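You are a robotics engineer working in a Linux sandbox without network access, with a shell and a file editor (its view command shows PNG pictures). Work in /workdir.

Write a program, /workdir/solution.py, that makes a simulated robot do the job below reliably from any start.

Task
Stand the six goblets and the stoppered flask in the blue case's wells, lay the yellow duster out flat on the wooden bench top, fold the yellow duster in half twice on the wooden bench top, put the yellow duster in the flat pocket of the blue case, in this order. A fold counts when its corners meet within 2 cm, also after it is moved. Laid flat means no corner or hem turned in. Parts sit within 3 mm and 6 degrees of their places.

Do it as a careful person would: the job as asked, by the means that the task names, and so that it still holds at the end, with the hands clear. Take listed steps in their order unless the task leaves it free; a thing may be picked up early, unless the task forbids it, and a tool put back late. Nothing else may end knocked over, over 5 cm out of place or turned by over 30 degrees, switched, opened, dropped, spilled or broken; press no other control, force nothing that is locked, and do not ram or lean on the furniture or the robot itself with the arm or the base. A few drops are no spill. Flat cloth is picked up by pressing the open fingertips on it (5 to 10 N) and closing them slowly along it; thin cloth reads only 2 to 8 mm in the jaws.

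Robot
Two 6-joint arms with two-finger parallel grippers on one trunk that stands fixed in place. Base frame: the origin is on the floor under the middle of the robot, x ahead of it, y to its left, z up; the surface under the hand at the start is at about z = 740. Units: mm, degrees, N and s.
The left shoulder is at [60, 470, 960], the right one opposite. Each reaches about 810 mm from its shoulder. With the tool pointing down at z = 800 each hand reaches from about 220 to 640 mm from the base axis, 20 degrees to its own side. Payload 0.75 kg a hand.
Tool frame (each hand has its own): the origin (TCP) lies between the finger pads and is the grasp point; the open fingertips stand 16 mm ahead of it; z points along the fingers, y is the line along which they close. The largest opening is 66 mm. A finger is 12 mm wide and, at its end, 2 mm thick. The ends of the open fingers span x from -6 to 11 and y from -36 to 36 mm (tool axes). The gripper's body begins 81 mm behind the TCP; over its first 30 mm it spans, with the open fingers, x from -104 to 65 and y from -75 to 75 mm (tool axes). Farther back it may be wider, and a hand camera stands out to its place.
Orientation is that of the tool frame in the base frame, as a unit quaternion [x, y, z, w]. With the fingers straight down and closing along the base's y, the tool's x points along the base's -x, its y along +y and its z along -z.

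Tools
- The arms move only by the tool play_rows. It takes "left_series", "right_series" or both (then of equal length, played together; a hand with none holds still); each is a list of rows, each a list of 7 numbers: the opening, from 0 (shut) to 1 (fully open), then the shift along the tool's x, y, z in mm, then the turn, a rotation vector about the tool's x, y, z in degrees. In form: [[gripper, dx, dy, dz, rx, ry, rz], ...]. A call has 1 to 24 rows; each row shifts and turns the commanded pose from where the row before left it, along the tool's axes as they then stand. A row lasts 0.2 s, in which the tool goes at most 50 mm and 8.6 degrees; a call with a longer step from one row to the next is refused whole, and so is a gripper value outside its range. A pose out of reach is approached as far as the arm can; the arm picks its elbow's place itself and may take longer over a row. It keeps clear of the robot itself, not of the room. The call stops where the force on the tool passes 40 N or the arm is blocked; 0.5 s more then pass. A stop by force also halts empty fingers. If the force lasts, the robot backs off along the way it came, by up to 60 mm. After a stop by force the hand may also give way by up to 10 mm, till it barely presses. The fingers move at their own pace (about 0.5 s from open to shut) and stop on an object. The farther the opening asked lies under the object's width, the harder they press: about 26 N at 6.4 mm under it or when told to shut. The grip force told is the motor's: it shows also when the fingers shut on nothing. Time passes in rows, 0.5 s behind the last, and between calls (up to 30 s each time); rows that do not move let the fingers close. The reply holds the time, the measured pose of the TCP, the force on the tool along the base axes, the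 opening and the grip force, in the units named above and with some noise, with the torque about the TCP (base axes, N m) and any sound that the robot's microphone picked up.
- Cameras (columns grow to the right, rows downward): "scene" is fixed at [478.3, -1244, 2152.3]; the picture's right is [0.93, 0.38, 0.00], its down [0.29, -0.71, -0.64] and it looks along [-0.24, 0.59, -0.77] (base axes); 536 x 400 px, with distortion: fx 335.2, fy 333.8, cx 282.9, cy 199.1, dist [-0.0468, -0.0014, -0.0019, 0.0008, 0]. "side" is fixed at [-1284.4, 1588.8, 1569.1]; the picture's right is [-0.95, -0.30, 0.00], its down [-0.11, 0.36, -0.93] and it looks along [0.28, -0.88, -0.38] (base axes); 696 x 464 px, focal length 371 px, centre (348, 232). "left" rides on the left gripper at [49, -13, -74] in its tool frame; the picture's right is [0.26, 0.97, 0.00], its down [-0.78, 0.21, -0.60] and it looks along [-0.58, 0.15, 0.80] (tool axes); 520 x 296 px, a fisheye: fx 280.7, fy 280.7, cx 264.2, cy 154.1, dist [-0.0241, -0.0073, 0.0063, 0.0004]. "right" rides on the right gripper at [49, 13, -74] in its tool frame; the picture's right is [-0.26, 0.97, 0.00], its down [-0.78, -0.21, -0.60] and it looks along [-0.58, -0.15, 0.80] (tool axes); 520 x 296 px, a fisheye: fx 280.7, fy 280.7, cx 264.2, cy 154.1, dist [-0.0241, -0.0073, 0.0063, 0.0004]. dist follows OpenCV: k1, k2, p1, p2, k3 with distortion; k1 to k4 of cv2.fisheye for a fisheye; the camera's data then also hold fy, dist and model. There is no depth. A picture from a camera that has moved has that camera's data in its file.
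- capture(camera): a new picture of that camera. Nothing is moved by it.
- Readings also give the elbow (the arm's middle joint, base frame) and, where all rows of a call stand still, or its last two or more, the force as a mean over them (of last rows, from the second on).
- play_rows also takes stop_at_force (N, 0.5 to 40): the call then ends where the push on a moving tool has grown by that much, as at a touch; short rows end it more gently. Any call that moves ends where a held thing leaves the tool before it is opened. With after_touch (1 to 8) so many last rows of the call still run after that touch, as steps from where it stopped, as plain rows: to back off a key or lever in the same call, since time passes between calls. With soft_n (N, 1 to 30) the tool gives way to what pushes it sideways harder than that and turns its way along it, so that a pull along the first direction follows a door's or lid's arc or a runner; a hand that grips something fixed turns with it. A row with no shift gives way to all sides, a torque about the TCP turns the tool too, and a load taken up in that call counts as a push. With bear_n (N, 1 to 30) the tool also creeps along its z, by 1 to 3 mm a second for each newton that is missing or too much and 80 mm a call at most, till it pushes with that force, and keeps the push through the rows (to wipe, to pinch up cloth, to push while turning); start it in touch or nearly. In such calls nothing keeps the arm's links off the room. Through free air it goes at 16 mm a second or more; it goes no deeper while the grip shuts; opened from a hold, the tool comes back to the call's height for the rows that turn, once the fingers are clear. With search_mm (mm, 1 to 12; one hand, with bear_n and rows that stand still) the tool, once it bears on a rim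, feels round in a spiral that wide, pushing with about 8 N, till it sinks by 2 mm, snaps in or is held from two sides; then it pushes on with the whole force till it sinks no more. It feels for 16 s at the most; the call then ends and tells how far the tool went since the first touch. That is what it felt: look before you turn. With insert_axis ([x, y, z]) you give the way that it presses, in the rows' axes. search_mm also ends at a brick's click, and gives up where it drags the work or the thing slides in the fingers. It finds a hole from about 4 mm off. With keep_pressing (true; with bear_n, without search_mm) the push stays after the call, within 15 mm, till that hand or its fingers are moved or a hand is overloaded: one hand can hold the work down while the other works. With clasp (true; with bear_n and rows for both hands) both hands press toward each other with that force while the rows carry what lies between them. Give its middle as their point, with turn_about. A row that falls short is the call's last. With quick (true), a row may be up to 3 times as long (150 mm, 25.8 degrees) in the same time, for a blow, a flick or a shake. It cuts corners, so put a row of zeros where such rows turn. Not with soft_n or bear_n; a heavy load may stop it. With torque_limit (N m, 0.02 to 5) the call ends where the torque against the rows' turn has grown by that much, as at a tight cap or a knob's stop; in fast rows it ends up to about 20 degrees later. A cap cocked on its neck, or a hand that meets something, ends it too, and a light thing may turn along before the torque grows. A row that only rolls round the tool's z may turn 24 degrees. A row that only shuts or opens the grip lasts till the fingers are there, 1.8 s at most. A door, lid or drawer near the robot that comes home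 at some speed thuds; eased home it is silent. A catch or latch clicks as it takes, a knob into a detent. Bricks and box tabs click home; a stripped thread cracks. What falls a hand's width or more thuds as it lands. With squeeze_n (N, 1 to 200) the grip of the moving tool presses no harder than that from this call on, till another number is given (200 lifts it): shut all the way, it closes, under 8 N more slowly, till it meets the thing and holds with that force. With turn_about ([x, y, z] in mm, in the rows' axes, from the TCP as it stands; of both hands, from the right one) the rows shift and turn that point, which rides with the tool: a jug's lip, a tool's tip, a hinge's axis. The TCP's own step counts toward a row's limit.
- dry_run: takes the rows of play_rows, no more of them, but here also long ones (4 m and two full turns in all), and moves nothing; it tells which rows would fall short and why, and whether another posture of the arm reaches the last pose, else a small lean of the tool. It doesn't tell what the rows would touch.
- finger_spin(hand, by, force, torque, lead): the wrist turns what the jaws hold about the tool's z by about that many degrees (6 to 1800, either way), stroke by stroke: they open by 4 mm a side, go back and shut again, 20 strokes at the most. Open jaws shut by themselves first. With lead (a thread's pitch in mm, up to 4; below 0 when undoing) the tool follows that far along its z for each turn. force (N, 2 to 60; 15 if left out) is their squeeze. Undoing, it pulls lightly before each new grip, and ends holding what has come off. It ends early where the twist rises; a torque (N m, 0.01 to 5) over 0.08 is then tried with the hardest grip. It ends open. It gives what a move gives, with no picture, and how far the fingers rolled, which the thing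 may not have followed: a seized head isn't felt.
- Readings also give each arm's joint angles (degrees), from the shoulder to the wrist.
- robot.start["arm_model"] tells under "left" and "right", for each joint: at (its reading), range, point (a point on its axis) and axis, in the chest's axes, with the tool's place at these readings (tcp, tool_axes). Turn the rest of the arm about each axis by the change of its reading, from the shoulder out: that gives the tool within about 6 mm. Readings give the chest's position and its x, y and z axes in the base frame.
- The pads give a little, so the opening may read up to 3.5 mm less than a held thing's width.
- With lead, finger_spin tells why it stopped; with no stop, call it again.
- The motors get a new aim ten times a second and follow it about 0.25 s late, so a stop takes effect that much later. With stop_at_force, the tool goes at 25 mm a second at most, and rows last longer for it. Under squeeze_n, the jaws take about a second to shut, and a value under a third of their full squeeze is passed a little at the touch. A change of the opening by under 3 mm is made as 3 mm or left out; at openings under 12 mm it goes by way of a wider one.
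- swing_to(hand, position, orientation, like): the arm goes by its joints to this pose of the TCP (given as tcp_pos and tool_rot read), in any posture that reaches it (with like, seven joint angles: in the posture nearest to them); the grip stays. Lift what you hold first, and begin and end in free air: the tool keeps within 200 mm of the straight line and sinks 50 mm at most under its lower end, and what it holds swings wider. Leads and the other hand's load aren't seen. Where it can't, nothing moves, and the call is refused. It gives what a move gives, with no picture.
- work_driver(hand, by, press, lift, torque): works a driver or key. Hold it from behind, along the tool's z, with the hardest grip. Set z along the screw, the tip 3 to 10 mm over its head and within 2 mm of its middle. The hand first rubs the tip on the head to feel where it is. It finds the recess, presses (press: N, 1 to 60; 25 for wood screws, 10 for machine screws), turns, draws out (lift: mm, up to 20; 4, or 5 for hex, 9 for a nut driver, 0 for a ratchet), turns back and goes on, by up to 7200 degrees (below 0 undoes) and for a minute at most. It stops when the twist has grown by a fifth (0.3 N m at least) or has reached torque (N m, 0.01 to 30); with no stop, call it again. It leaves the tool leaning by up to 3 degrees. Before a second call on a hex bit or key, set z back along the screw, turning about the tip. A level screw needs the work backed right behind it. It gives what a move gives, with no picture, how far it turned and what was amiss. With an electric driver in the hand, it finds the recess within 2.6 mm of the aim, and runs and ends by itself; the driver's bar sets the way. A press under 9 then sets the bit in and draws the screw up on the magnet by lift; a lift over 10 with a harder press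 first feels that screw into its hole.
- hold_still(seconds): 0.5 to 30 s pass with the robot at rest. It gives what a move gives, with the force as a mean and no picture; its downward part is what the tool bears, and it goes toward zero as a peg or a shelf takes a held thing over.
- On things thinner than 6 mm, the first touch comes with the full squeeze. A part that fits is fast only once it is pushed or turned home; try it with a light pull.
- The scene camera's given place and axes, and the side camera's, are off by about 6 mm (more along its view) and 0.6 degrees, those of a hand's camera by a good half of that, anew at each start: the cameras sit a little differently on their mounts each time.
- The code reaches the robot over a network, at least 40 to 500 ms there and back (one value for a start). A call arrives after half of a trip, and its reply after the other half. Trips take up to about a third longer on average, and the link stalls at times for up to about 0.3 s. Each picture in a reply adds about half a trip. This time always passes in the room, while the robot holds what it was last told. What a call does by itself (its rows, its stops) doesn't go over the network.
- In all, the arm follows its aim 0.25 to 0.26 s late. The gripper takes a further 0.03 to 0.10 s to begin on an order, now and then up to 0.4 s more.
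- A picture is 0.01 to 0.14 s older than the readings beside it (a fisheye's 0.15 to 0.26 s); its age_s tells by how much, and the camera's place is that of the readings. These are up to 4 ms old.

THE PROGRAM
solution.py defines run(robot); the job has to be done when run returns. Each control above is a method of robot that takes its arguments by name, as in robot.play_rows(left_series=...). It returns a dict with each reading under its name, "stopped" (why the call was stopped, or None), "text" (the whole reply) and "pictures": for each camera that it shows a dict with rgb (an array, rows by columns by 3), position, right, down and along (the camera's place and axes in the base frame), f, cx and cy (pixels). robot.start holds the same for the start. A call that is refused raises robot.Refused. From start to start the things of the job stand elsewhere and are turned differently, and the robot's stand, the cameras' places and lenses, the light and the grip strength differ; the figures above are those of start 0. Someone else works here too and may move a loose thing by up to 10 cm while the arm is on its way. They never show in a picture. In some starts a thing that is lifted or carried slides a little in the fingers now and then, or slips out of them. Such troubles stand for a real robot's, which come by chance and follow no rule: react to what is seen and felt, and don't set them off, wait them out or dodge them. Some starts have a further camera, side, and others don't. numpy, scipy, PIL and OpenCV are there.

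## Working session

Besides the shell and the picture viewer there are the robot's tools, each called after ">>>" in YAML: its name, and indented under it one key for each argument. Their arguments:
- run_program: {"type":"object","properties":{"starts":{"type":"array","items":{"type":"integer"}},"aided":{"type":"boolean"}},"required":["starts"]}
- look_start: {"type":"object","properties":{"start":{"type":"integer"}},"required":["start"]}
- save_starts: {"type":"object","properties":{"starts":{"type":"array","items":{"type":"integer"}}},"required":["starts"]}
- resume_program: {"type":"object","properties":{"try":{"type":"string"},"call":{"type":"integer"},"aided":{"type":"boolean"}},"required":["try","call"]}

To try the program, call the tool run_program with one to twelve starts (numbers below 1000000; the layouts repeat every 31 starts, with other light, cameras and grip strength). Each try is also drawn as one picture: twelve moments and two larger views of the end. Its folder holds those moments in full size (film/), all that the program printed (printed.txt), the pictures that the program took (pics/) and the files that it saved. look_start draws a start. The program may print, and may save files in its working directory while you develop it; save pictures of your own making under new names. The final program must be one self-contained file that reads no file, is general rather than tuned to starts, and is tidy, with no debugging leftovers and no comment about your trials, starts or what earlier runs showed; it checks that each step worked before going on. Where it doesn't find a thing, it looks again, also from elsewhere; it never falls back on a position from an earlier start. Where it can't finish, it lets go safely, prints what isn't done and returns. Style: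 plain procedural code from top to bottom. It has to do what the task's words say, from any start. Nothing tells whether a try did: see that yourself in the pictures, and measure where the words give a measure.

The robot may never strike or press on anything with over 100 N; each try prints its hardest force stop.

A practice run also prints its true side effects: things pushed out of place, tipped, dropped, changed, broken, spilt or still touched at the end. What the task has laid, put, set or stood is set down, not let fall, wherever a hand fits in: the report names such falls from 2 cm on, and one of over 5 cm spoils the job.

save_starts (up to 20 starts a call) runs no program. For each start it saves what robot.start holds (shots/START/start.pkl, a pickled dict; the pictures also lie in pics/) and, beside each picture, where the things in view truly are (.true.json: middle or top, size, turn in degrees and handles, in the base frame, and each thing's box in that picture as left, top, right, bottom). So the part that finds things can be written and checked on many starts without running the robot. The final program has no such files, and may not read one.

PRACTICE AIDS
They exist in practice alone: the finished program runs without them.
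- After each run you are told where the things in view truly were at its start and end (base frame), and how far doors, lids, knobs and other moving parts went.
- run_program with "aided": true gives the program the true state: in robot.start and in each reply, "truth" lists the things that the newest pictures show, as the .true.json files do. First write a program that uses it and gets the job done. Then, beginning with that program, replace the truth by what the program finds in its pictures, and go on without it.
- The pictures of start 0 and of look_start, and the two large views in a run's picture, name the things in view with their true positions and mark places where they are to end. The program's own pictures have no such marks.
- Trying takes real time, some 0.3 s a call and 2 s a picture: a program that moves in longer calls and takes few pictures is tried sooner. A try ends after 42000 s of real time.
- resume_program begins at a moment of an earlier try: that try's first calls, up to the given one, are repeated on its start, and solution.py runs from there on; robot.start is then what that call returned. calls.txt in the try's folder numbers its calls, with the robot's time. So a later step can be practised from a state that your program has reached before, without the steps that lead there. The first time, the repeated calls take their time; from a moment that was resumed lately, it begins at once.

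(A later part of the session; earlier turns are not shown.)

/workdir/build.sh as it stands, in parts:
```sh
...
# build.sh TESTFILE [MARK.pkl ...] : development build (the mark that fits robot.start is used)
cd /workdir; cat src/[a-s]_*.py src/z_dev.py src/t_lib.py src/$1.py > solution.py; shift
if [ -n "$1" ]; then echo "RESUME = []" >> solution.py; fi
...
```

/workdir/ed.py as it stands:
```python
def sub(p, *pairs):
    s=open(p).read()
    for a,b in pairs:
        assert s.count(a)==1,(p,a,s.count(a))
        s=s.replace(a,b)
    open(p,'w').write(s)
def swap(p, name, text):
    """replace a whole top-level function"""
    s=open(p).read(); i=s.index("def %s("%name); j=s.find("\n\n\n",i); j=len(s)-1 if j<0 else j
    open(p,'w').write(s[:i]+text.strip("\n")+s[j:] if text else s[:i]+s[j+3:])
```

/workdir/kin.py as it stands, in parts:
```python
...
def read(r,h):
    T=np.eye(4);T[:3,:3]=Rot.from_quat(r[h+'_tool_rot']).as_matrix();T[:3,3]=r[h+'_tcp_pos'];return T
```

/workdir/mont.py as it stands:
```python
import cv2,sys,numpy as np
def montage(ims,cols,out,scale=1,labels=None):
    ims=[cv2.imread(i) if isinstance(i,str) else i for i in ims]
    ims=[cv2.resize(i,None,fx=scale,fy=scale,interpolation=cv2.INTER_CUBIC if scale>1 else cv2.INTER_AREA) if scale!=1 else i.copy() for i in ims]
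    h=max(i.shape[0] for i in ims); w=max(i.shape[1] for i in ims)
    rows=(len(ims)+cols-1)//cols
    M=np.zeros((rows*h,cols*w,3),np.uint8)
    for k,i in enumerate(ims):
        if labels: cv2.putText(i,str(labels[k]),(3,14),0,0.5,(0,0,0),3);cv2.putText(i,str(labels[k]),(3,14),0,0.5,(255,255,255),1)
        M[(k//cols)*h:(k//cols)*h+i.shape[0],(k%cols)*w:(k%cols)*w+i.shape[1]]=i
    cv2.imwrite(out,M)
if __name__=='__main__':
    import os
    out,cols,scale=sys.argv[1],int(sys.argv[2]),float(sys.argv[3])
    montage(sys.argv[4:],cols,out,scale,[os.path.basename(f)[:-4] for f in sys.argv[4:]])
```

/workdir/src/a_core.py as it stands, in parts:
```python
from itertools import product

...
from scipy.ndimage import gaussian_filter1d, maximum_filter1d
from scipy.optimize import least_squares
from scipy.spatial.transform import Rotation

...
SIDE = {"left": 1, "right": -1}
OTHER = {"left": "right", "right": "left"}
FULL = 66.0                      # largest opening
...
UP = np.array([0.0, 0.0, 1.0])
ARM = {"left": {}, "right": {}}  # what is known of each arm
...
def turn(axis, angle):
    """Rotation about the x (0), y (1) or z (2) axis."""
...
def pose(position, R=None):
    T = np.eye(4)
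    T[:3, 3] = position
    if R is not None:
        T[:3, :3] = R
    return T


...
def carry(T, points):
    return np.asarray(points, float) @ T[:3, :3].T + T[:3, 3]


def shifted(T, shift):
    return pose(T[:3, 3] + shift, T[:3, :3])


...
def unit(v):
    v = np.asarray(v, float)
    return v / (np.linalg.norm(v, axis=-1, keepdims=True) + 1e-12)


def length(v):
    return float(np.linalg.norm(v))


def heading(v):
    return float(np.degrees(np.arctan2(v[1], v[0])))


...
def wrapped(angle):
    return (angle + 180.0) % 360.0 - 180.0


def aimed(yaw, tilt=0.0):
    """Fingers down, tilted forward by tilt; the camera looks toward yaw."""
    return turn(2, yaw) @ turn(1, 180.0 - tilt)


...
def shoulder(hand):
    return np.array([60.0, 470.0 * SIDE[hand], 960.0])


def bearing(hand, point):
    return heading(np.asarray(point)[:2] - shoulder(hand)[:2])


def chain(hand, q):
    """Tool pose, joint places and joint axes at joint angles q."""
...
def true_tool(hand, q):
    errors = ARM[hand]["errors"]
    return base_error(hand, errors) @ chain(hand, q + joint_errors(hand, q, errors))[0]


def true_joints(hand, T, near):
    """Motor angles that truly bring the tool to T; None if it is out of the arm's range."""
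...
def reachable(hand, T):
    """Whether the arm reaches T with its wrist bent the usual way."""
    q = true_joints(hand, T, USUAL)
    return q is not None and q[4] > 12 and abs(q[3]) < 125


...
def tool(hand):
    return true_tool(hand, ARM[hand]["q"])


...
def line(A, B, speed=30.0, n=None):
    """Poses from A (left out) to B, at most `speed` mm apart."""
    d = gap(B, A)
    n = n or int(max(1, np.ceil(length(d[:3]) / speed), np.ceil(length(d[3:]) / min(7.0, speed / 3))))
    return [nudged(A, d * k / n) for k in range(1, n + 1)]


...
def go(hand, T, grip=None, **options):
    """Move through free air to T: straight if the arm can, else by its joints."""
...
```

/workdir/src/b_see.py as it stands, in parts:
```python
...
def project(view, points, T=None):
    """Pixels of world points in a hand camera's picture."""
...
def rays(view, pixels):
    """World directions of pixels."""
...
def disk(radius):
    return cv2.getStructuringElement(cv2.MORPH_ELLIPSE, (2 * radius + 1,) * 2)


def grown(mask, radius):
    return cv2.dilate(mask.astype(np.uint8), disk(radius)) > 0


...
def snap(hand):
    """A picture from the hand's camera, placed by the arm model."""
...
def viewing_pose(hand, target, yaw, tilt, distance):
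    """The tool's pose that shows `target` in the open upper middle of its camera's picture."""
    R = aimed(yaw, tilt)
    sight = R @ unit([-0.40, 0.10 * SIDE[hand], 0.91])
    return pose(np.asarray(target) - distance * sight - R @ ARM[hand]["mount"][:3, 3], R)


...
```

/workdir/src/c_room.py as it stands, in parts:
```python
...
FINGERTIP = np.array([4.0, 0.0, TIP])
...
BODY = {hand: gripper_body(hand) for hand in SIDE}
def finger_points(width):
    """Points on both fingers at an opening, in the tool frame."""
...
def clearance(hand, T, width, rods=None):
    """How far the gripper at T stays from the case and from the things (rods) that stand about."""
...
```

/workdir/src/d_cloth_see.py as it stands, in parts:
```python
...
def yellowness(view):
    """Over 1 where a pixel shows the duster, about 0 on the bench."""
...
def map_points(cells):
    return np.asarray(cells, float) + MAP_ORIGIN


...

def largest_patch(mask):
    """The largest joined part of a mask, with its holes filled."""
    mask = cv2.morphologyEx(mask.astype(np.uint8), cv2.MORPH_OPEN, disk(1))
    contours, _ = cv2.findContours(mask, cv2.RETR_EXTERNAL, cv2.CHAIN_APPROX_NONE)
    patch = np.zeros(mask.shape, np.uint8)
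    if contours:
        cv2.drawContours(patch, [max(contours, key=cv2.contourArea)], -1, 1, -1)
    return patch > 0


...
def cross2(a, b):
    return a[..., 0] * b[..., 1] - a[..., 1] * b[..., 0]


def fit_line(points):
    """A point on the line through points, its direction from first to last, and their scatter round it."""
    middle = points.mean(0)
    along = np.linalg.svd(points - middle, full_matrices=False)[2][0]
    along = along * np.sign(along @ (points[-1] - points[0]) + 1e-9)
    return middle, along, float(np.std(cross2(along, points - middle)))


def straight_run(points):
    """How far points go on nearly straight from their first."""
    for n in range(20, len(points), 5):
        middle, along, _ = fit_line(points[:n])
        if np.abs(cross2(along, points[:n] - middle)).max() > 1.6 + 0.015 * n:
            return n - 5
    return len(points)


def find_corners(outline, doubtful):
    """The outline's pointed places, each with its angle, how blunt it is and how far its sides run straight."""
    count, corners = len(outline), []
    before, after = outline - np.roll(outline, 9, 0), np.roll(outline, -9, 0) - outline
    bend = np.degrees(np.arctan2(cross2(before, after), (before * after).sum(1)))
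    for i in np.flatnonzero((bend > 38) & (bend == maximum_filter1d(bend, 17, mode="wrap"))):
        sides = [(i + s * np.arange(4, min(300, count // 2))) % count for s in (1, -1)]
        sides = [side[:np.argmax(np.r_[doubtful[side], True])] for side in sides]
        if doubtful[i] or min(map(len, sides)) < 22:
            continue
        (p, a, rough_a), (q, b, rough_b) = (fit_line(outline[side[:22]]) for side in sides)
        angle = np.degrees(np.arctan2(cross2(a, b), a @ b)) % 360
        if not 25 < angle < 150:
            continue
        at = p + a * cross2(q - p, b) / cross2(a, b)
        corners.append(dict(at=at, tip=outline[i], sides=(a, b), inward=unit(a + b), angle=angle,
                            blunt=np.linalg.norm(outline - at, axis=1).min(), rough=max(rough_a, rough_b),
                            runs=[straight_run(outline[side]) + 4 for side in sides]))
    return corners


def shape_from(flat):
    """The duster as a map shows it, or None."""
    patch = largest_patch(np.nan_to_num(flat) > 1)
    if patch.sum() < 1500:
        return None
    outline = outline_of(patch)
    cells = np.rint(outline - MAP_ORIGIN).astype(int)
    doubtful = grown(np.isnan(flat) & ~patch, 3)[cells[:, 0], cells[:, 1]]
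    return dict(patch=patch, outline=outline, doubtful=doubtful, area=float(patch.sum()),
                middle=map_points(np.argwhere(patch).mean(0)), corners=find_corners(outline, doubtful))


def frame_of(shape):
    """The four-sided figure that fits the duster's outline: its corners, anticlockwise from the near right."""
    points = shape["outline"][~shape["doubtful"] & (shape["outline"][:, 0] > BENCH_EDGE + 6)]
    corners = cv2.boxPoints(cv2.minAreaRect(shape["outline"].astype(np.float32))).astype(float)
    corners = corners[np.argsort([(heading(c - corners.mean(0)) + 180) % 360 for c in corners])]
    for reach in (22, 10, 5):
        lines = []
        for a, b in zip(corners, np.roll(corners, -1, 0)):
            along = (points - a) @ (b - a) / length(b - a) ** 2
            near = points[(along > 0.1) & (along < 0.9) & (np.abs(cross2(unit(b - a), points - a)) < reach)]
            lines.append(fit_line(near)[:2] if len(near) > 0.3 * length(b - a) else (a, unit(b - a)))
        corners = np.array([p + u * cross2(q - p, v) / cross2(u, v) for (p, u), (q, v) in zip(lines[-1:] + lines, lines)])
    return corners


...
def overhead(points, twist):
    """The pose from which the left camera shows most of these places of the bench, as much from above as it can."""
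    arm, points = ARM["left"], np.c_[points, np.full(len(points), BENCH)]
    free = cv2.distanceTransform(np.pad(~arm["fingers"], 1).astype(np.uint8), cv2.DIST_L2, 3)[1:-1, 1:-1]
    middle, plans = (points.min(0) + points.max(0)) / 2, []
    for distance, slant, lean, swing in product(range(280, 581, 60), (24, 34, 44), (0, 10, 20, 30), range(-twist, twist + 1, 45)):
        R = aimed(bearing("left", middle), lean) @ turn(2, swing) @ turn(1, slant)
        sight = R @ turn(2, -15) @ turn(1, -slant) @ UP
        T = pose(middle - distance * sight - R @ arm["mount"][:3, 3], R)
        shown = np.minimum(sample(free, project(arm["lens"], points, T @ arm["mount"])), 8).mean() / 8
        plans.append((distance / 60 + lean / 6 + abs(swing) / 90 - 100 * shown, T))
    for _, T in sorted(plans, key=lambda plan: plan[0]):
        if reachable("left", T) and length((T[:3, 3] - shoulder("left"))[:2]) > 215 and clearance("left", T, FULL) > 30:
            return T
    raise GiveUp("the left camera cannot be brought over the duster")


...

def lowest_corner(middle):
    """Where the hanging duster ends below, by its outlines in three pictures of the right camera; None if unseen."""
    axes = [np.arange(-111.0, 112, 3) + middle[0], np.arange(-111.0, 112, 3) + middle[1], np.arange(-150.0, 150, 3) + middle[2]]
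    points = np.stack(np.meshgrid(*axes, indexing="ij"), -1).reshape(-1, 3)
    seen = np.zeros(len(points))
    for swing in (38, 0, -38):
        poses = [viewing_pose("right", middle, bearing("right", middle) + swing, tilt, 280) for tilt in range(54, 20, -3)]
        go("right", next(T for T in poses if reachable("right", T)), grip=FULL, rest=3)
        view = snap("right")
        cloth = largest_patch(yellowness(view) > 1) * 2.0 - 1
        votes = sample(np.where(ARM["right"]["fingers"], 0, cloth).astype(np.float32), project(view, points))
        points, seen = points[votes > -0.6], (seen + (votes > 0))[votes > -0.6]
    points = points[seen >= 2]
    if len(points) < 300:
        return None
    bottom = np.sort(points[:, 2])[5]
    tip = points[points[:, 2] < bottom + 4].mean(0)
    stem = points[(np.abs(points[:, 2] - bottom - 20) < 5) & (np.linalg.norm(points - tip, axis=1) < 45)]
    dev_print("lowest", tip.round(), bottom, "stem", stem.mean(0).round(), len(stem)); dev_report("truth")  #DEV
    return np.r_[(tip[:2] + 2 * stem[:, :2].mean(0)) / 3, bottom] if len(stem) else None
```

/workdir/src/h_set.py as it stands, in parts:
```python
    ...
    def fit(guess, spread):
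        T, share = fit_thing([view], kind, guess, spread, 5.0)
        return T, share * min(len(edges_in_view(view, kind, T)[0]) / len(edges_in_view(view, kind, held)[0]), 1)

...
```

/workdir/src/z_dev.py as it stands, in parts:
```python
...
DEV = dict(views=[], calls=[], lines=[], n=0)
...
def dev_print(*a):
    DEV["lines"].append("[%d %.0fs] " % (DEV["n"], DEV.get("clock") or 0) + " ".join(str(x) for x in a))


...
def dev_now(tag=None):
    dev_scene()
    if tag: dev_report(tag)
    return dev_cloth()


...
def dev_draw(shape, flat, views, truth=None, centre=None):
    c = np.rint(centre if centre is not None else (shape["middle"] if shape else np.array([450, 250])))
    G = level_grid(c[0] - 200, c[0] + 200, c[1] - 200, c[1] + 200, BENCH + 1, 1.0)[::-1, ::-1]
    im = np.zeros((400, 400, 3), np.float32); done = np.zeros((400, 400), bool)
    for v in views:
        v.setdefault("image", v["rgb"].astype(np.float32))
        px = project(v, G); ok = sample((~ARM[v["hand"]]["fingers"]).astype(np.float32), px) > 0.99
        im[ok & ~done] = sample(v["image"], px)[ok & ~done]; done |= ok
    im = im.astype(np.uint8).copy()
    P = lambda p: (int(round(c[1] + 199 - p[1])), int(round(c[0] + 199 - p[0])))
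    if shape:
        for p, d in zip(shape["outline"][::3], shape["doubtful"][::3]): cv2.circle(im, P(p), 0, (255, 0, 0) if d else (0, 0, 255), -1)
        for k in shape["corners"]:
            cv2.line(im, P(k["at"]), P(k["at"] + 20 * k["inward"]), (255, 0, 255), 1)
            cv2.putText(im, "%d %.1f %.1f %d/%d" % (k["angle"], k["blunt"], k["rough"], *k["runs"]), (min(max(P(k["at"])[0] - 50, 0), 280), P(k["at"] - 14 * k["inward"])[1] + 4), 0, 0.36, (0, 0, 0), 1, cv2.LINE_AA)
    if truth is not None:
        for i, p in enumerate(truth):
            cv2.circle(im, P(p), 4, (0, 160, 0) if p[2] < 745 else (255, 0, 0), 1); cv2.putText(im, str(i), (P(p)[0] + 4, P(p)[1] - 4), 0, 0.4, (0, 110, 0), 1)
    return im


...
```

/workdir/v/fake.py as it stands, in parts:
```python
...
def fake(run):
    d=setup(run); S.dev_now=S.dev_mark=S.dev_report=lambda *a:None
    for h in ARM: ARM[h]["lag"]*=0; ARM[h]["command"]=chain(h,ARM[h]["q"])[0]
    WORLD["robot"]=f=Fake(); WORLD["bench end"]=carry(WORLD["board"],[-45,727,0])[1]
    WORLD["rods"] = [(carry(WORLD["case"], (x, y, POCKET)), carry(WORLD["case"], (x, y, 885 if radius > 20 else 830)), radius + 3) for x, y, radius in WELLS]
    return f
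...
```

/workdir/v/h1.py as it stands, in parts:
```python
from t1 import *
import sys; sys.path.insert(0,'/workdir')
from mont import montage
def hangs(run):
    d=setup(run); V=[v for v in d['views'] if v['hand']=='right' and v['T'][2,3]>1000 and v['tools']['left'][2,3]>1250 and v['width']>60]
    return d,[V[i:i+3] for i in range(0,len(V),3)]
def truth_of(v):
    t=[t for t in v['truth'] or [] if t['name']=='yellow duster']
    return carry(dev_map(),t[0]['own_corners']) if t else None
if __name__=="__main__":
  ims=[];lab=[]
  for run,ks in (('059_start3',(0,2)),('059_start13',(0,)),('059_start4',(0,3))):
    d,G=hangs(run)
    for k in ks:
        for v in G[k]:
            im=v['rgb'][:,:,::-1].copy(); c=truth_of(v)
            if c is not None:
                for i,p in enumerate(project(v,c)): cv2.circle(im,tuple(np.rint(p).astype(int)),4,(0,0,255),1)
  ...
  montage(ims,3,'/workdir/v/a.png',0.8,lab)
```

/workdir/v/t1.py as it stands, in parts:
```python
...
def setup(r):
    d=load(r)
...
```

```bash
cd /workdir/v; cat > h2.py <<'E'
from h1 import *
from scipy.ndimage import minimum_filter1d
def low_points(view, top):
    """Where the outline of the duster, hanging from `top`, points down: rays to that place and to 28 pixels along either side."""
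    fingers = ARM[view["hand"]]["fingers"]
    axis = project(view, top - np.arange(60, 420, 20)[:, None] * UP)
    near = cv2.polylines(np.zeros(fingers.shape, np.uint8), [axis.astype(np.int32)], False, 1, 270) > 0
    cloth = largest_patch((yellowness(view) > 1) & near & ~fingers)
    if cloth.sum() < 300:
        return []
    pixels = max(cv2.findContours(cloth.astype(np.uint8), cv2.RETR_EXTERNAL, cv2.CHAIN_APPROX_NONE)[0], key=len)[:, 0]
    hidden = grown(np.pad(fingers | ~near, 1, constant_values=True), 4)[pixels[:, 1] + 1, pixels[:, 0] + 1]
    sights = rays(view, gaussian_filter1d(pixels.astype(float), 1.0, axis=0, mode="wrap"))
    lows = np.flatnonzero((sights[:, 2] == minimum_filter1d(sights[:, 2], 31, mode="wrap")) & ~hidden)
    return [(view["T"][:3, 3], *sights[np.array([k, k - 26, k + 26]) % len(sights)]) for k in lows]

def meeting(lows):
    eyes, tips = np.array([low[:2] for low in lows]).transpose(1, 0, 2)
    normals = unit(np.cross(tips, UP))[:, :2]
    spot = np.linalg.lstsq(normals, (normals * eyes[:, :2]).sum(1), rcond=None)[0]
    heights = eyes[:, 2] + tips[:, 2] * np.linalg.norm(spot - eyes[:, :2], axis=1) / np.linalg.norm(tips[:, :2], axis=1)
    return np.r_[spot, heights.min() - 2], np.abs((normals * (spot - eyes[:, :2])).sum(1)).max() + np.ptp(heights) / 4

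def hems(lows):
    fits = []
    for swaps in product((0, 1), repeat=len(lows) - 1):
        both, misfit = [], 0
        for side in (0, 1):
            edges = [(low[1], low[2 + (side ^ swap)]) for low, swap in zip(lows, (0, *swaps))]
            _, sizes, axes = np.linalg.svd([unit(np.cross(*edge)) for edge in edges])
            both.append(axes[2] * np.sign(axes[2] @ sum(b - a for a, b in edges)))
            misfit += sizes[2]
        fits.append((misfit + 0.15 * abs(both[0] @ both[1]), misfit, both))
    return sorted(fits, key=lambda f: f[0])
if __name__=="__main__":
  for run in ('059_start3','059_start4','059_start10','059_start13'):
    d,G=hangs(run)
    for g in G:
        top=carry(g[0]['tools']['left'],FINGERTIP); c=next((truth_of(v) for v in g[::-1] if truth_of(v) is not None),None)
        L=[low_points(v,top) for v in g]
        found=sorted([(*meeting(l),l) for l in product(*L)],key=lambda f:f[0][2]+8*f[1])
        if not found: print(run,g[-1]['call'],'none',[len(l) for l in L]); continue
        tip,miss,l=found[0]; t=c[np.argmin(np.linalg.norm(c-tip,axis=1))]
        H=hems(l); a,b=H[0][2]; m=unit(np.cross(a,b)); dg=unit(a+b)
        print(run[4:],g[-1]['call'],[len(x) for x in L],'err',(tip-t).round(),'miss %.1f'%miss,'is lowest',round(t[2]-c[:,2].min()),'hang',round(top[2]-tip[2]),'| fit %.2f %.2f next %.2f'%(H[0][0],H[0][1],H[1][0]),'angle',round(np.degrees(np.arccos(a@b))),'normal',round(wrapped(2*(heading(m)-bearing('right',tip)))/2),'diag lean',round(np.degrees(np.arccos(dg[2]))),round(heading(dg)))
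E
python3 h2.py
```

```text
start3 47 [1, 1, 1] err [-0.  2.  2.] miss 0.8 is lowest 0 hang 250 | fit 0.14 0.13 next 0.55 angle 86 normal -10 diag lean 13 170
start3 61 [1, 1, 1] err [1. 3. 0.] miss 1.5 is lowest 0 hang 252 | fit 0.14 0.09 next 0.46 angle 72 normal -23 diag lean 29 79
start3 213 [1, 1, 2] err [ 2.  3. -0.] miss 0.3 is lowest 0 hang 336 | fit 0.09 0.07 next 0.58 angle 97 normal -1 diag lean 19 60
start3 227 [1, 1, 2] err [ 2.  1. -1.] miss 1.0 is lowest 0 hang 338 | fit 0.06 0.05 next 0.61 angle 95 normal -5 diag lean 23 58
start3 241 [1, 1, 1] err [ 3.  2. -2.] miss 0.5 is lowest 0 hang 337 | fit 0.06 0.05 next 0.58 angle 95 normal 2 diag lean 24 67
start3 273 [4, 5, 2] err [ 8. -2. -0.] miss 7.5 is lowest 0 hang 278 | fit 0.54 0.45 next 0.65 angle 126 normal 68 diag lean 15 47
start4 46 [3, 3, 4] err [2. 0. 1.] miss 0.4 is lowest 0 hang 214 | fit 0.23 0.18 next 0.29 angle 70 normal 20 diag lean 23 45
start4 53 [4, 2, 4] err [ 2.  4. -0.] miss 5.0 is lowest 31 hang 187 | fit 0.19 0.14 next 0.40 angle 109 normal -72 diag lean 34 83
059_start4 60 none [0, 3, 5]
start4 92 [1, 2, 2] err [1. 0. 1.] miss 1.2 is lowest 0 hang 293 | fit 0.06 0.03 next 0.59 angle 99 normal -4 diag lean 7 162
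059_start4 134 none [0, 1, 1]
start4 141 [1, 1, 3] err [ 1. -1.  2.] miss 5.3 is lowest 0 hang 217 | fit 0.12 0.09 next 0.42 angle 78 normal -24 diag lean 24 -118
start10 45 [2, 2, 3] err [ 4. 31.  1.] miss 4.6 is lowest 0 hang 195 | fit 0.60 0.58 next 0.73 angle 83 normal 53 diag lean 30 -162
start10 52 [6, 4, 2] err [-5.  1.  2.] miss 8.2 is lowest 0 hang 193 | fit 0.33 0.27 next 0.63 angle 112 normal -59 diag lean 41 125
start10 59 [4, 7, 2] err [-5.  4. -3.] miss 11.0 is lowest 0 hang 197 | fit 0.28 0.23 next 0.91 angle 109 normal -58 diag lean 46 125
start10 85 [3, 2, 3] err [-1. -1. -2.] miss 4.5 is lowest 0 hang 255 | fit 0.38 0.34 next 0.47 angle 106 normal 64 diag lean 25 113
start10 154 [1, 1, 2] err [-0.  4. -5.] miss 1.5 is lowest 0 hang 289 | fit 0.11 0.07 next 0.41 angle 107 normal 38 diag lean 17 118
start10 161 [2, 1, 2] err [ 0.  7. -4.] miss 3.3 is lowest 0 hang 296 | fit 0.22 0.15 next 0.43 angle 116 normal 56 diag lean 14 124
start13 45 [1, 1, 4] err [ 1.  2. -1.] miss 7.8 is lowest 0 hang 270 | fit 0.31 0.24 next 0.50 angle 119 normal 63 diag lean 29 74
start13 89 [2, 3, 2] err [2. 3. 0.] miss 1.1 is lowest 0 hang 225 | fit 0.17 0.14 next 0.20 angle 99 normal 90 diag lean 2 -44
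start13 96 [2, 2, 2] err [1. 2. 0.] miss 4.5 is lowest 0 hang 227 | fit 0.22 0.21 next 0.57 angle 93 normal -75 diag lean 5 37
start13 135 [2, 1, 2] err [ 3. 10. -2.] miss 10.3 is lowest 0 hang 245 | fit 0.45 0.38 next 0.63 angle 118 normal 81 diag lean 48 -50
start13 142 [3, 4, 3] err [ 2. 12. -3.] miss 9.3 is lowest 0 hang 246 | fit 0.34 0.26 next 0.45 angle 121 normal 69 diag lean 11 -11
```

```bash
cd /workdir/v; python3 - <<'E'
s=open('h2.py').read()
s=s.replace('''    cloth = largest_patch((yellowness(view) > 1) & near & ~fingers)
''','''    cloth = largest_patch((yellowness(view) > 0.9) & near & ~fingers, 0)
''').replace('''    lows = np.flatnonzero((sights[:, 2] == minimum_filter1d(sights[:, 2], 31, mode="wrap")) & ~hidden)
''','''    before, after = (unit(np.roll(sights, k, 0) - sights) for k in (10, -10))
    point = (before + after)[:, 2] * np.linalg.norm(before + after, axis=1)
    lows = np.flatnonzero((point == maximum_filter1d(point, 25, mode="wrap")) & (point > 0.25) & ~hidden)
''').replace('from scipy.ndimage import minimum_filter1d','''def largest_patch(mask,r=1):
    mask = cv2.morphologyEx(mask.astype(np.uint8), cv2.MORPH_OPEN, disk(r))
    contours, _ = cv2.findContours(mask, cv2.RETR_EXTERNAL, cv2.CHAIN_APPROX_NONE)
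    patch = np.zeros(mask.shape, np.uint8)
    if contours:
        cv2.drawContours(patch, [max(contours, key=cv2.contourArea)], -1, 1, -1)
    return patch > 0''')
open('h2.py','w').write(s)
E
python3 h2.py
cat > h3.py <<'E'
from h2 import *
ims=[];lab=[]
for run,call in (('059_start10',45),('059_start13',135),('059_start3',273),('059_start4',134)):
    d,G=hangs(run); g=[g for g in G if g[-1]['call']==call][0]; top=carry(g[0]['tools']['left'],FINGERTIP); c=next((truth_of(v) for v in g[::-1] if truth_of(v) is not None),None)
    for v in g:
        im=v['rgb'][:,:,::-1].copy(); p0=project(v,c[c[:,2].argmin()])
        for p in project(v,c): cv2.circle(im,tuple(np.rint(p).astype(int)),4,(0,0,255),1)
        for l in low_points(v,top):
            for r in l[2:]: cv2.line(im,*[tuple(np.rint(project(v,l[0]+300*x)).astype(int)) for x in (l[1],r)],(255,0,0),1)
        im=cv2.getRectSubPix(im,(150,130),(float(p0[0]),float(p0[1]+35)))
        ims.append(im[::-1,::-1].copy()); lab.append('%s c%d'%(run[9:],v['call']))
montage(ims,6,'/workdir/v/a.png',1.4,lab)
E
python3 h3.py
```

```text
start3 47 [4, 3, 2] err [0. 1. 1.] miss 1.4 is lowest 0 hang 251 | fit 0.18 0.17 next 0.53 angle 85 normal -10 diag lean 13 167
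start3 61 [10, 3, 1] err [1. 1. 0.] miss 0.6 is lowest 0 hang 252 | fit 0.11 0.06 next 0.47 angle 72 normal -25 diag lean 30 81
start3 213 [2, 3, 2] err [ 2.  1. -0.] miss 0.9 is lowest 0 hang 336 | fit 0.10 0.08 next 0.63 angle 99 normal -2 diag lean 24 58
start3 227 [2, 1, 3] err [ 2.  0. -1.] miss 1.1 is lowest 0 hang 337 | fit 0.06 0.05 next 0.62 angle 95 normal -5 diag lean 25 60
start3 241 [5, 1, 2] err [ 2.  1. -1.] miss 0.4 is lowest 0 hang 336 | fit 0.06 0.05 next 0.58 angle 95 normal 1 diag lean 27 65
start3 273 [5, 6, 8] err [25. -1.  2.] miss 2.8 is lowest 0 hang 276 | fit 0.39 0.37 next 0.52 angle 96 normal 49 diag lean 36 -145
start4 46 [5, 9, 6] err [1. 1. 1.] miss 0.9 is lowest 0 hang 214 | fit 0.23 0.18 next 0.27 angle 72 normal 21 diag lean 23 41
start4 53 [8, 12, 7] err [2. 0. 0.] miss 0.7 is lowest 0 hang 218 | fit 0.04 0.01 next 0.56 angle 76 normal 3 diag lean 26 13
start4 60 [2, 9, 4] err [ 86.  45. -54.] miss 26.7 is lowest 0 hang 272 | fit 0.41 0.35 next 0.44 angle 115 normal 75 diag lean 20 -3
start4 92 [5, 11, 7] err [1. 1. 1.] miss 0.8 is lowest 0 hang 293 | fit 0.04 0.02 next 0.59 angle 98 normal -6 diag lean 8 169
059_start4 134 none [0, 1, 2]
start4 141 [3, 2, 3] err [ 2. -0.  2.] miss 5.0 is lowest 0 hang 217 | fit 0.18 0.14 next 0.40 angle 75 normal -22 diag lean 26 -121
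start10 45 [6, 4, 4] err [-7.  5. -1.] miss 5.6 is lowest 0 hang 198 | fit 0.24 0.21 next 0.70 angle 103 normal 84 diag lean 34 82
start10 52 [5, 5, 5] err [ -4.  -3. -42.] miss 11.0 is lowest 27 hang 210 | fit 0.21 0.14 next 0.56 angle 62 normal 79 diag lean 52 -127
start10 59 [6, 7, 6] err [ -4. 108. -47.] miss 11.0 is lowest 25 hang 216 | fit 0.39 0.34 next 0.52 angle 71 normal 84 diag lean 46 -120
start10 85 [2, 2, 4] err [ 1. -2. -2.] miss 4.7 is lowest 0 hang 255 | fit 0.34 0.31 next 0.43 angle 103 normal 63 diag lean 25 118
start10 154 [2, 3, 4] err [-1.  2. -5.] miss 2.4 is lowest 0 hang 290 | fit 0.16 0.12 next 0.43 angle 105 normal 36 diag lean 22 112
start10 161 [3, 2, 1] err [ 1.  8. -4.] miss 4.5 is lowest 0 hang 296 | fit 0.27 0.21 next 0.49 angle 115 normal 55 diag lean 15 126
start13 45 [4, 2, 6] err [ 0. -1. -0.] miss 1.3 is lowest 0 hang 270 | fit 0.12 0.08 next 0.18 angle 106 normal 32 diag lean 13 12
start13 89 [3, 4, 4] err [2. 2. 0.] miss 0.9 is lowest 0 hang 225 | fit 0.13 0.11 next 0.17 angle 99 normal 88 diag lean 1 -14
start13 96 [5, 5, 2] err [1. 2. 0.] miss 4.0 is lowest 0 hang 227 | fit 0.16 0.14 next 0.53 angle 96 normal -76 diag lean 7 34
start13 135 [3, 4, 6] err [ 2.  9. -2.] miss 6.2 is lowest 0 hang 245 | fit 0.24 0.21 next 0.33 angle 102 normal 40 diag lean 19 72
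start13 142 [2, 7, 6] err [-1. 14. -4.] miss 9.6 is lowest 0 hang 246 | fit 0.32 0.25 next 0.35 angle 116 normal 69 diag lean 36 -21
```

View /workdir/v/a.png

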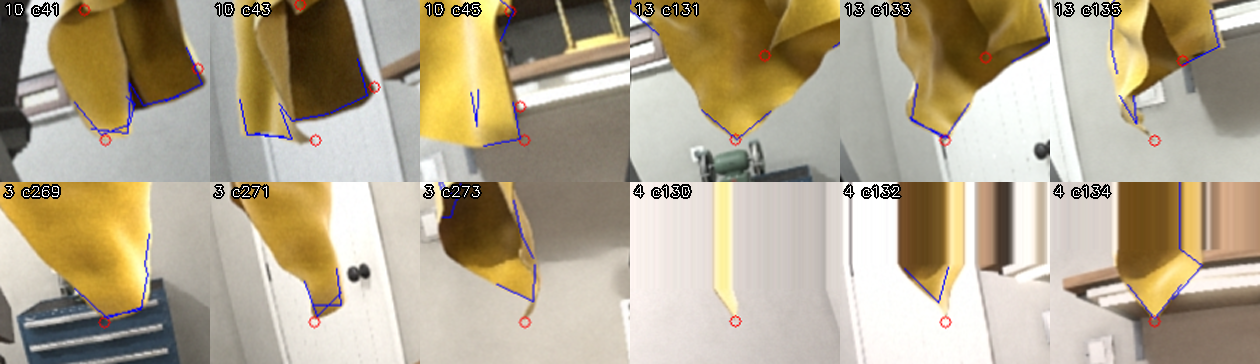

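```bash
cd /workdir/v; cat > r21.py <<'E'
from t1 import *
import re
from scipy.spatial.distance import cdist
def cloud(hand,T,w): return carry(T,np.vstack([finger_points(w),BODY[hand]]))
import glob
for r in sorted(glob.glob('/workdir/runs/05*')+glob.glob('/workdir/runs/04*')):
    try: d=setup(r.split('/')[-1])
    except Exception: continue
    for c in d['calls']:
        if 'other arm' in c[3]:
            q={h:np.array(eval(re.search(h+r'_joint angles: (\[.*?\])',c[3]).group(1)))[[0,1,3,4,5,6]] for h in ARM}
            w={h:float(re.search(h+r'_grip_width: ([-0-9.]*)',c[3]).group(1)) for h in ARM}
            nom=cdist(*[cloud(h,chain(h,q[h])[0],w[h]) for h in ARM]); tru=cdist(*[cloud(h,true_tool(h,q[h]),w[h]) for h in ARM]).min()
            i,j=np.unravel_index(nom.argmin(),nom.shape)
            print(r[-11:],c[0],'would' if 'would meet' in c[3] else 'HIT',round(nom.min()),round(tru),np.vstack([finger_points(w['left']),BODY['left']])[i].round(),np.vstack([finger_points(w['right']),BODY['right']])[j].round())
E
python3 r21.py
cat > r22.py <<'E'
from fake import *
fake('059_start3')
for hand,tips in (('right',[(380,140,1100),(380,60,1100),(380,40,1040),(380,40,1160),(340,80,1050)]),('left',[(380,60,1000),(380,100,980),(340,140,940),(380,60,1100)])):
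  for tip in tips:
    tip=np.array(tip,float); out=[]
    for aside in (-80,-60,-40,40,60,80):
        best=None
        for tilt in range(160,89,-10):
            R=aimed(bearing(hand,tip)+aside,tilt); T=pose(tip+17*UP,R); ok=True
            for back in (0,75,130):
                qs=[true_joints(hand,shifted(T,-back*R[:,2])@pose([0,0,0],turn(2,f)),[0,0,0,0,200,0]) for f in (0,180)]
                q=next((q for q in qs if q is not None),None)
                ok&=q is not None and q[4]>25 and clearance(hand,shifted(T,-back*R[:,2]),66)>15
            if ok: best=(aside,tilt,int(q[3]),int(q[4])); break
        out.append(best)
    print(hand,tip,out)
E
python3 r22.py
```

```text
059_start10 175 HIT 3 2 [-98. -24. -92.] [-110.  -24. -116.]
059_start10 179 HIT 1 5 [-85. -24. -92.] [-110.    0. -116.]
059_start13 57 would 2 2 [-110.  -24. -104.] [ -48.   12. -140.]
059_start13 60 would 2 1 [-110.  -24. -104.] [ -48.   12. -140.]
059_start13 61 would 1 2 [-110.   24. -104.] [ -85.  -12. -140.]
059_start13 64 HIT 3 2 [-61.  12. -92.] [-110.   24. -128.]
059_start13 107 would 4 4 [-110.  -12.  -92.] [ -38.    0. -162.]
059_start13 153 would 2 2 [-98.  12. -92.] [ -85.  -12. -140.]
059_start13 155 would 3 3 [-98. -12. -92.] [ -61.    0. -140.]
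059_start13 156 would 3 3 [-98. -12. -92.] [ -61.    0. -140.]
059_start13 157 would 3 3 [-98. -12. -92.] [ -61.    0. -140.]
059_start13 160 would 1 2 [-110.   12. -104.] [ -73.  -24. -140.]
/059_start4 105 HIT 4 3 [-110.    0.  -92.] [ -98.  -12. -140.]
/059_start4 106 HIT 0 2 [-110.   12.  -92.] [ -98.  -24. -140.]
/059_start4 150 would 2 6 [ 56. -26. -90.] [-98.  24. -92.]
/059_start4 153 would 2 9 [ 29. -26. -98.] [-110.    0.  -92.]
right [ 380.  140. 1100.] [None, None, (-40, 130, -137, 90), (40, 140, 150, 94), None, None]
right [ 380.   60. 1100.] [None, (-60, 130, -125, 103), (-40, 130, -134, 100), (40, 150, 156, 110), (60, 130, 129, 102), None]
right [ 380.   40. 1040.] [None, (-60, 120, -113, 103), (-40, 120, -124, 98), (40, 140, 144, 112), (60, 130, 127, 107), None]
right [ 380.   40. 1160.] [None, (-60, 160, -157, 110), (-40, 160, -161, 111), (40, 150, 156, 109), (60, 160, 161, 110), None]
right [ 340.   80. 1050.] [None, (-60, 120, -114, 101), (-40, 120, -125, 95), (40, 130, 137, 103), (60, 120, 118, 100), None]
left [ 380.   60. 1000.] [(-80, 110, 97, 118), (-60, 120, 105, 115), (-40, 120, 117, 111), (40, 110, -112, 101), (60, 110, -99, 108), (80, 110, -99, 118)]
left [380. 100. 980.] [(-80, 100, 84, 117), (-60, 120, 100, 117), (-40, 120, 111, 115), (40, 100, -103, 94), (60, 100, -89, 104), (80, 100, -86, 117)]
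left [340. 140. 940.] [(-80, 100, 75, 118), (-60, 110, 85, 113), (-40, 120, 99, 119), (40, 90, -91, 89), (60, 90, -77, 100), (80, 90, -71, 114)]
left [ 380.   60. 1100.] [(-80, 120, 110, 119), (-60, 130, 118, 118), (-40, 130, 128, 114), (40, 130, -130, 114), (60, 130, -120, 117), (80, 120, -111, 119)]
```

```bash
cd /workdir; cat ed.py; cp -r src v/src_ctx8; python3 - <<'E'
from ed import *
sub('src/a_core.py',
 ('from scipy.optimize import least_squares\n','from scipy.spatial.distance import cdist\n'),
 ('from itertools import product','from itertools import combinations, product'))
open('src/c_room.py','a').write('''

def hands_apart(hand, T):
    """How far the open gripper at T stays from the other one."""
    other = OTHER[hand]
    return cdist(carry(T, np.vstack([finger_points(FULL), BODY[hand]])),
                 carry(tool(other), np.vstack([finger_points(ARM[other]["width"]), BODY[other]]))).min()
''')
sub('src/d_cloth_see.py',
 ('''        if reachable("left", T) and length((T[:3, 3] - shoulder("left"))[:2]) > 215 and clearance("left", T, FULL) > 30:
''','''        if (reachable("left", T) and length((T[:3, 3] - shoulder("left"))[:2]) > 215
                and clearance("left", T, FULL) > 30 and hands_apart("left", T) > 60):
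'''),
 ('''def largest_patch(mask):
    """The largest joined part of a mask, with its holes filled."""
    mask = cv2.morphologyEx(mask.astype(np.uint8), cv2.MORPH_OPEN, disk(1))
    contours, _ = cv2.findContours(mask, cv2.RETR_EXTERNAL, cv2.CHAIN_APPROX_NONE)
''','''def largest_patch(mask):
    """The largest joined part of a mask, with its holes filled."""
    contours, _ = cv2.findContours(mask.astype(np.uint8), cv2.RETR_EXTERNAL, cv2.CHAIN_APPROX_NONE)
'''),
 ('''    patch = largest_patch(np.nan_to_num(flat) > 1)
''','''    patch = largest_patch(cv2.morphologyEx((np.nan_to_num(flat) > 1).astype(np.uint8), cv2.MORPH_OPEN, disk(1)))
'''),
 ('''    return dict(patch=patch, outline=outline, doubtful=doubtful, area=float(patch.sum()),
                middle=map_points(np.argwhere(patch).mean(0)), corners=find_corners(outline, doubtful))
''','''    return dict(patch=patch, outline=outline, doubtful=doubtful, area=float(patch.sum()),
                middle=map_points(np.argwhere(patch).mean(0)))


def depth_in(shape, spot):
    """How far inside the duster's outline a spot lies."""
    return cv2.pointPolygonTest(shape["outline"].astype(np.float32), (float(spot[0]), float(spot[1])), True)
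'''),
 ('''    """A point on the line through points, its direction from first to last, and their scatter round it."""
    middle = points.mean(0)
    along = np.linalg.svd(points - middle, full_matrices=False)[2][0]
    along = along * np.sign(along @ (points[-1] - points[0]) + 1e-9)
    return middle, along, float(np.std(cross2(along, points - middle)))
''','''    """A point on the line through points, and its direction."""
    return points.mean(0), np.linalg.svd(points - points.mean(0), full_matrices=False)[2][0]
'''),
 ('fit_line(near)[:2] if','fit_line(near) if'))
swap('src/d_cloth_see.py','straight_run','')
swap('src/d_cloth_see.py','find_corners','')
swap('src/d_cloth_see.py','lowest_corner','''def low_points(view, top):
    """Where the outline of the duster hanging from `top` points down: the camera's place, the ray there, and one along either side."""
    fingers = ARM[view["hand"]]["fingers"]
    axis = project(view, top - np.arange(60, 420, 20)[:, None] * UP)
    near = cv2.polylines(np.zeros(fingers.shape, np.uint8), [axis.astype(np.int32)], False, 1, 290) > 0
    cloth = largest_patch((yellowness(view) > 0.9) & near & ~fingers)
    if cloth.sum() < 300:
        return []
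    pixels = max(cv2.findContours(cloth.astype(np.uint8), cv2.RETR_EXTERNAL, cv2.CHAIN_APPROX_NONE)[0], key=len)[:, 0]
    hidden = grown(np.pad(fingers | ~near, 1, constant_values=True), 4)[pixels[:, 1] + 1, pixels[:, 0] + 1]
    sights = rays(view, gaussian_filter1d(pixels.astype(float), 1.0, axis=0, mode="wrap"))
    inward = unit(np.roll(sights, 10, 0) - sights) + unit(np.roll(sights, -10, 0) - sights)
    pointed = inward[:, 2] * np.linalg.norm(inward, axis=1)
    lows = np.flatnonzero((pointed == maximum_filter1d(pointed, 25, mode="wrap")) & (pointed > 0.25) & ~hidden)
    return [np.array([view["T"][:3, 3], *sights[np.array([k, k - 26, k + 26]) % len(sights)]])
            for k in lows[np.argsort(sights[lows, 2])][:4]]


def meeting_point(lows):
    squares = [np.eye(3) - np.outer(low[1], low[1]) for low in lows]
    return np.linalg.solve(sum(squares), sum(square @ low[0] for square, low in zip(squares, lows)))


def hems_at(lows):
    """The directions of the two hems that meet in a corner, from its outline in several pictures."""
    fits = []
    for swaps in product((0, 1), repeat=len(lows) - 1):
        hems, misfit = [], 0
        for side in (0, 1):
            edges = [(low[1], low[2 + (side ^ swap)]) for low, swap in zip(lows, (0, *swaps))]
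            _, sizes, axes = np.linalg.svd([unit(np.cross(*edge)) for edge in edges])
            hems.append(axes[2] * np.sign(axes[2] @ sum(b - a for a, b in edges)))
            misfit += sizes[2]
        fits.append((misfit + 0.15 * abs(hems[0] @ hems[1]), hems))
    return min(fits, key=lambda fit: fit[0])[1]


def lowest_corner(hand, top, height):
    """Look from five sides at the duster hanging from `top`: its lowest corner and the hems there, or None."""
    aim, seen, corners = np.r_[top[:2], height + 30], [], []
    for swing in (30, 10, -10, -30, -50):
        poses = [viewing_pose(hand, aim, bearing(hand, top) + SIDE[hand] * swing, tilt, 280) for tilt in range(54, 10, -3)]
        go(hand, next((T for T in poses if reachable(hand, T)), poses[-1]), grip=FULL, rest=3)
        seen.append(low_points(snap(hand), top))
        if seen[-1]:
            eye, ray = seen[-1][0][:2]
            aim[2] = np.clip(eye[2] + ray[2] * length((top - eye)[:2]), height - 70, height + 70) + 30
    for i, j in combinations(range(5), 2):
        for pair in product(seen[i], seen[j]) if j - i > 1 else ():
            spot = meeting_point(pair)
            misses = [[length(np.cross(spot - low[0], low[1])) for low in lows] for lows in seen]
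            agreeing = [lows[int(np.argmin(miss))] for lows, miss in zip(seen, misses) if min(miss, default=9) < 3.5]
            if len(agreeing) > 2 and length((spot - top)[:2]) < 140:
                corners.append((meeting_point(agreeing), agreeing))
    if not corners:
        return None
    tip, agreeing = min(corners, key=lambda corner: corner[0][2] - 6 * len(corner[1]))
    hems = hems_at(agreeing); c = dev_now(); k = None if c is None else np.linalg.norm(c - tip, axis=1).argmin()  #DEV
    dev_print("lowest", hand, tip.round(), "views", len(agreeing), "hang", round(top[2] - tip[2]), "angle", round(np.degrees(np.arccos(hems[0] @ hems[1]))), "" if c is None else ("c%d" % k, "err", (tip - c[k]).round(), "others", (np.sort(c[:, 2]) - tip[2]).round()))  #DEV
    return tip, hems_at(agreeing)
''')
sub('src/z_dev.py',('''        for k in shape["corners"]:
            cv2.line(im, P(k["at"]), P(k["at"] + 20 * k["inward"]), (255, 0, 255), 1)
            cv2.putText(im, "%d %.1f %.1f %d/%d" % (k["angle"], k["blunt"], k["rough"], *k["runs"]), (min(max(P(k["at"])[0] - 50, 0), 280), P(k["at"] - 14 * k["inward"])[1] + 4), 0, 0.36, (0, 0, 0), 1, cv2.LINE_AA)
''',''))
E
grep -n "largest_patch\|fit_line\|straight_run" src/*.py | cut -c1-120
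```

```text
def sub(p, *pairs):
    s=open(p).read()
    for a,b in pairs:
        assert s.count(a)==1,(p,a,s.count(a))
        s=s.replace(a,b)
    open(p,'w').write(s)
def swap(p, name, text):
    """replace a whole top-level function"""
    s=open(p).read(); i=s.index("def %s("%name); j=s.find("\n\n\n",i); j=len(s)-1 if j<0 else j
    open(p,'w').write(s[:i]+text.strip("\n")+s[j:] if text else s[:i]+s[j+3:])
src/d_cloth_see.py:37:def largest_patch(mask):
src/d_cloth_see.py:61:def fit_line(points):
src/d_cloth_see.py:68:    patch = largest_patch(cv2.morphologyEx((np.nan_to_num(flat) > 1).astype(np.uint8), cv2.MORPH_O
src/d_cloth_see.py:93:            lines.append(fit_line(near) if len(near) > 0.3 * length(b - a) else (a, unit(b - a)))
src/d_cloth_see.py:147:    cloth = largest_patch((yellowness(view) > 0.9) & near & ~fingers)
src/f_flat.py:69:        runs = [straight_run(side) for side in sides]
src/f_flat.py:72:                middle, along, _ = fit_line(sides[k][at - 12:at + 12])
```

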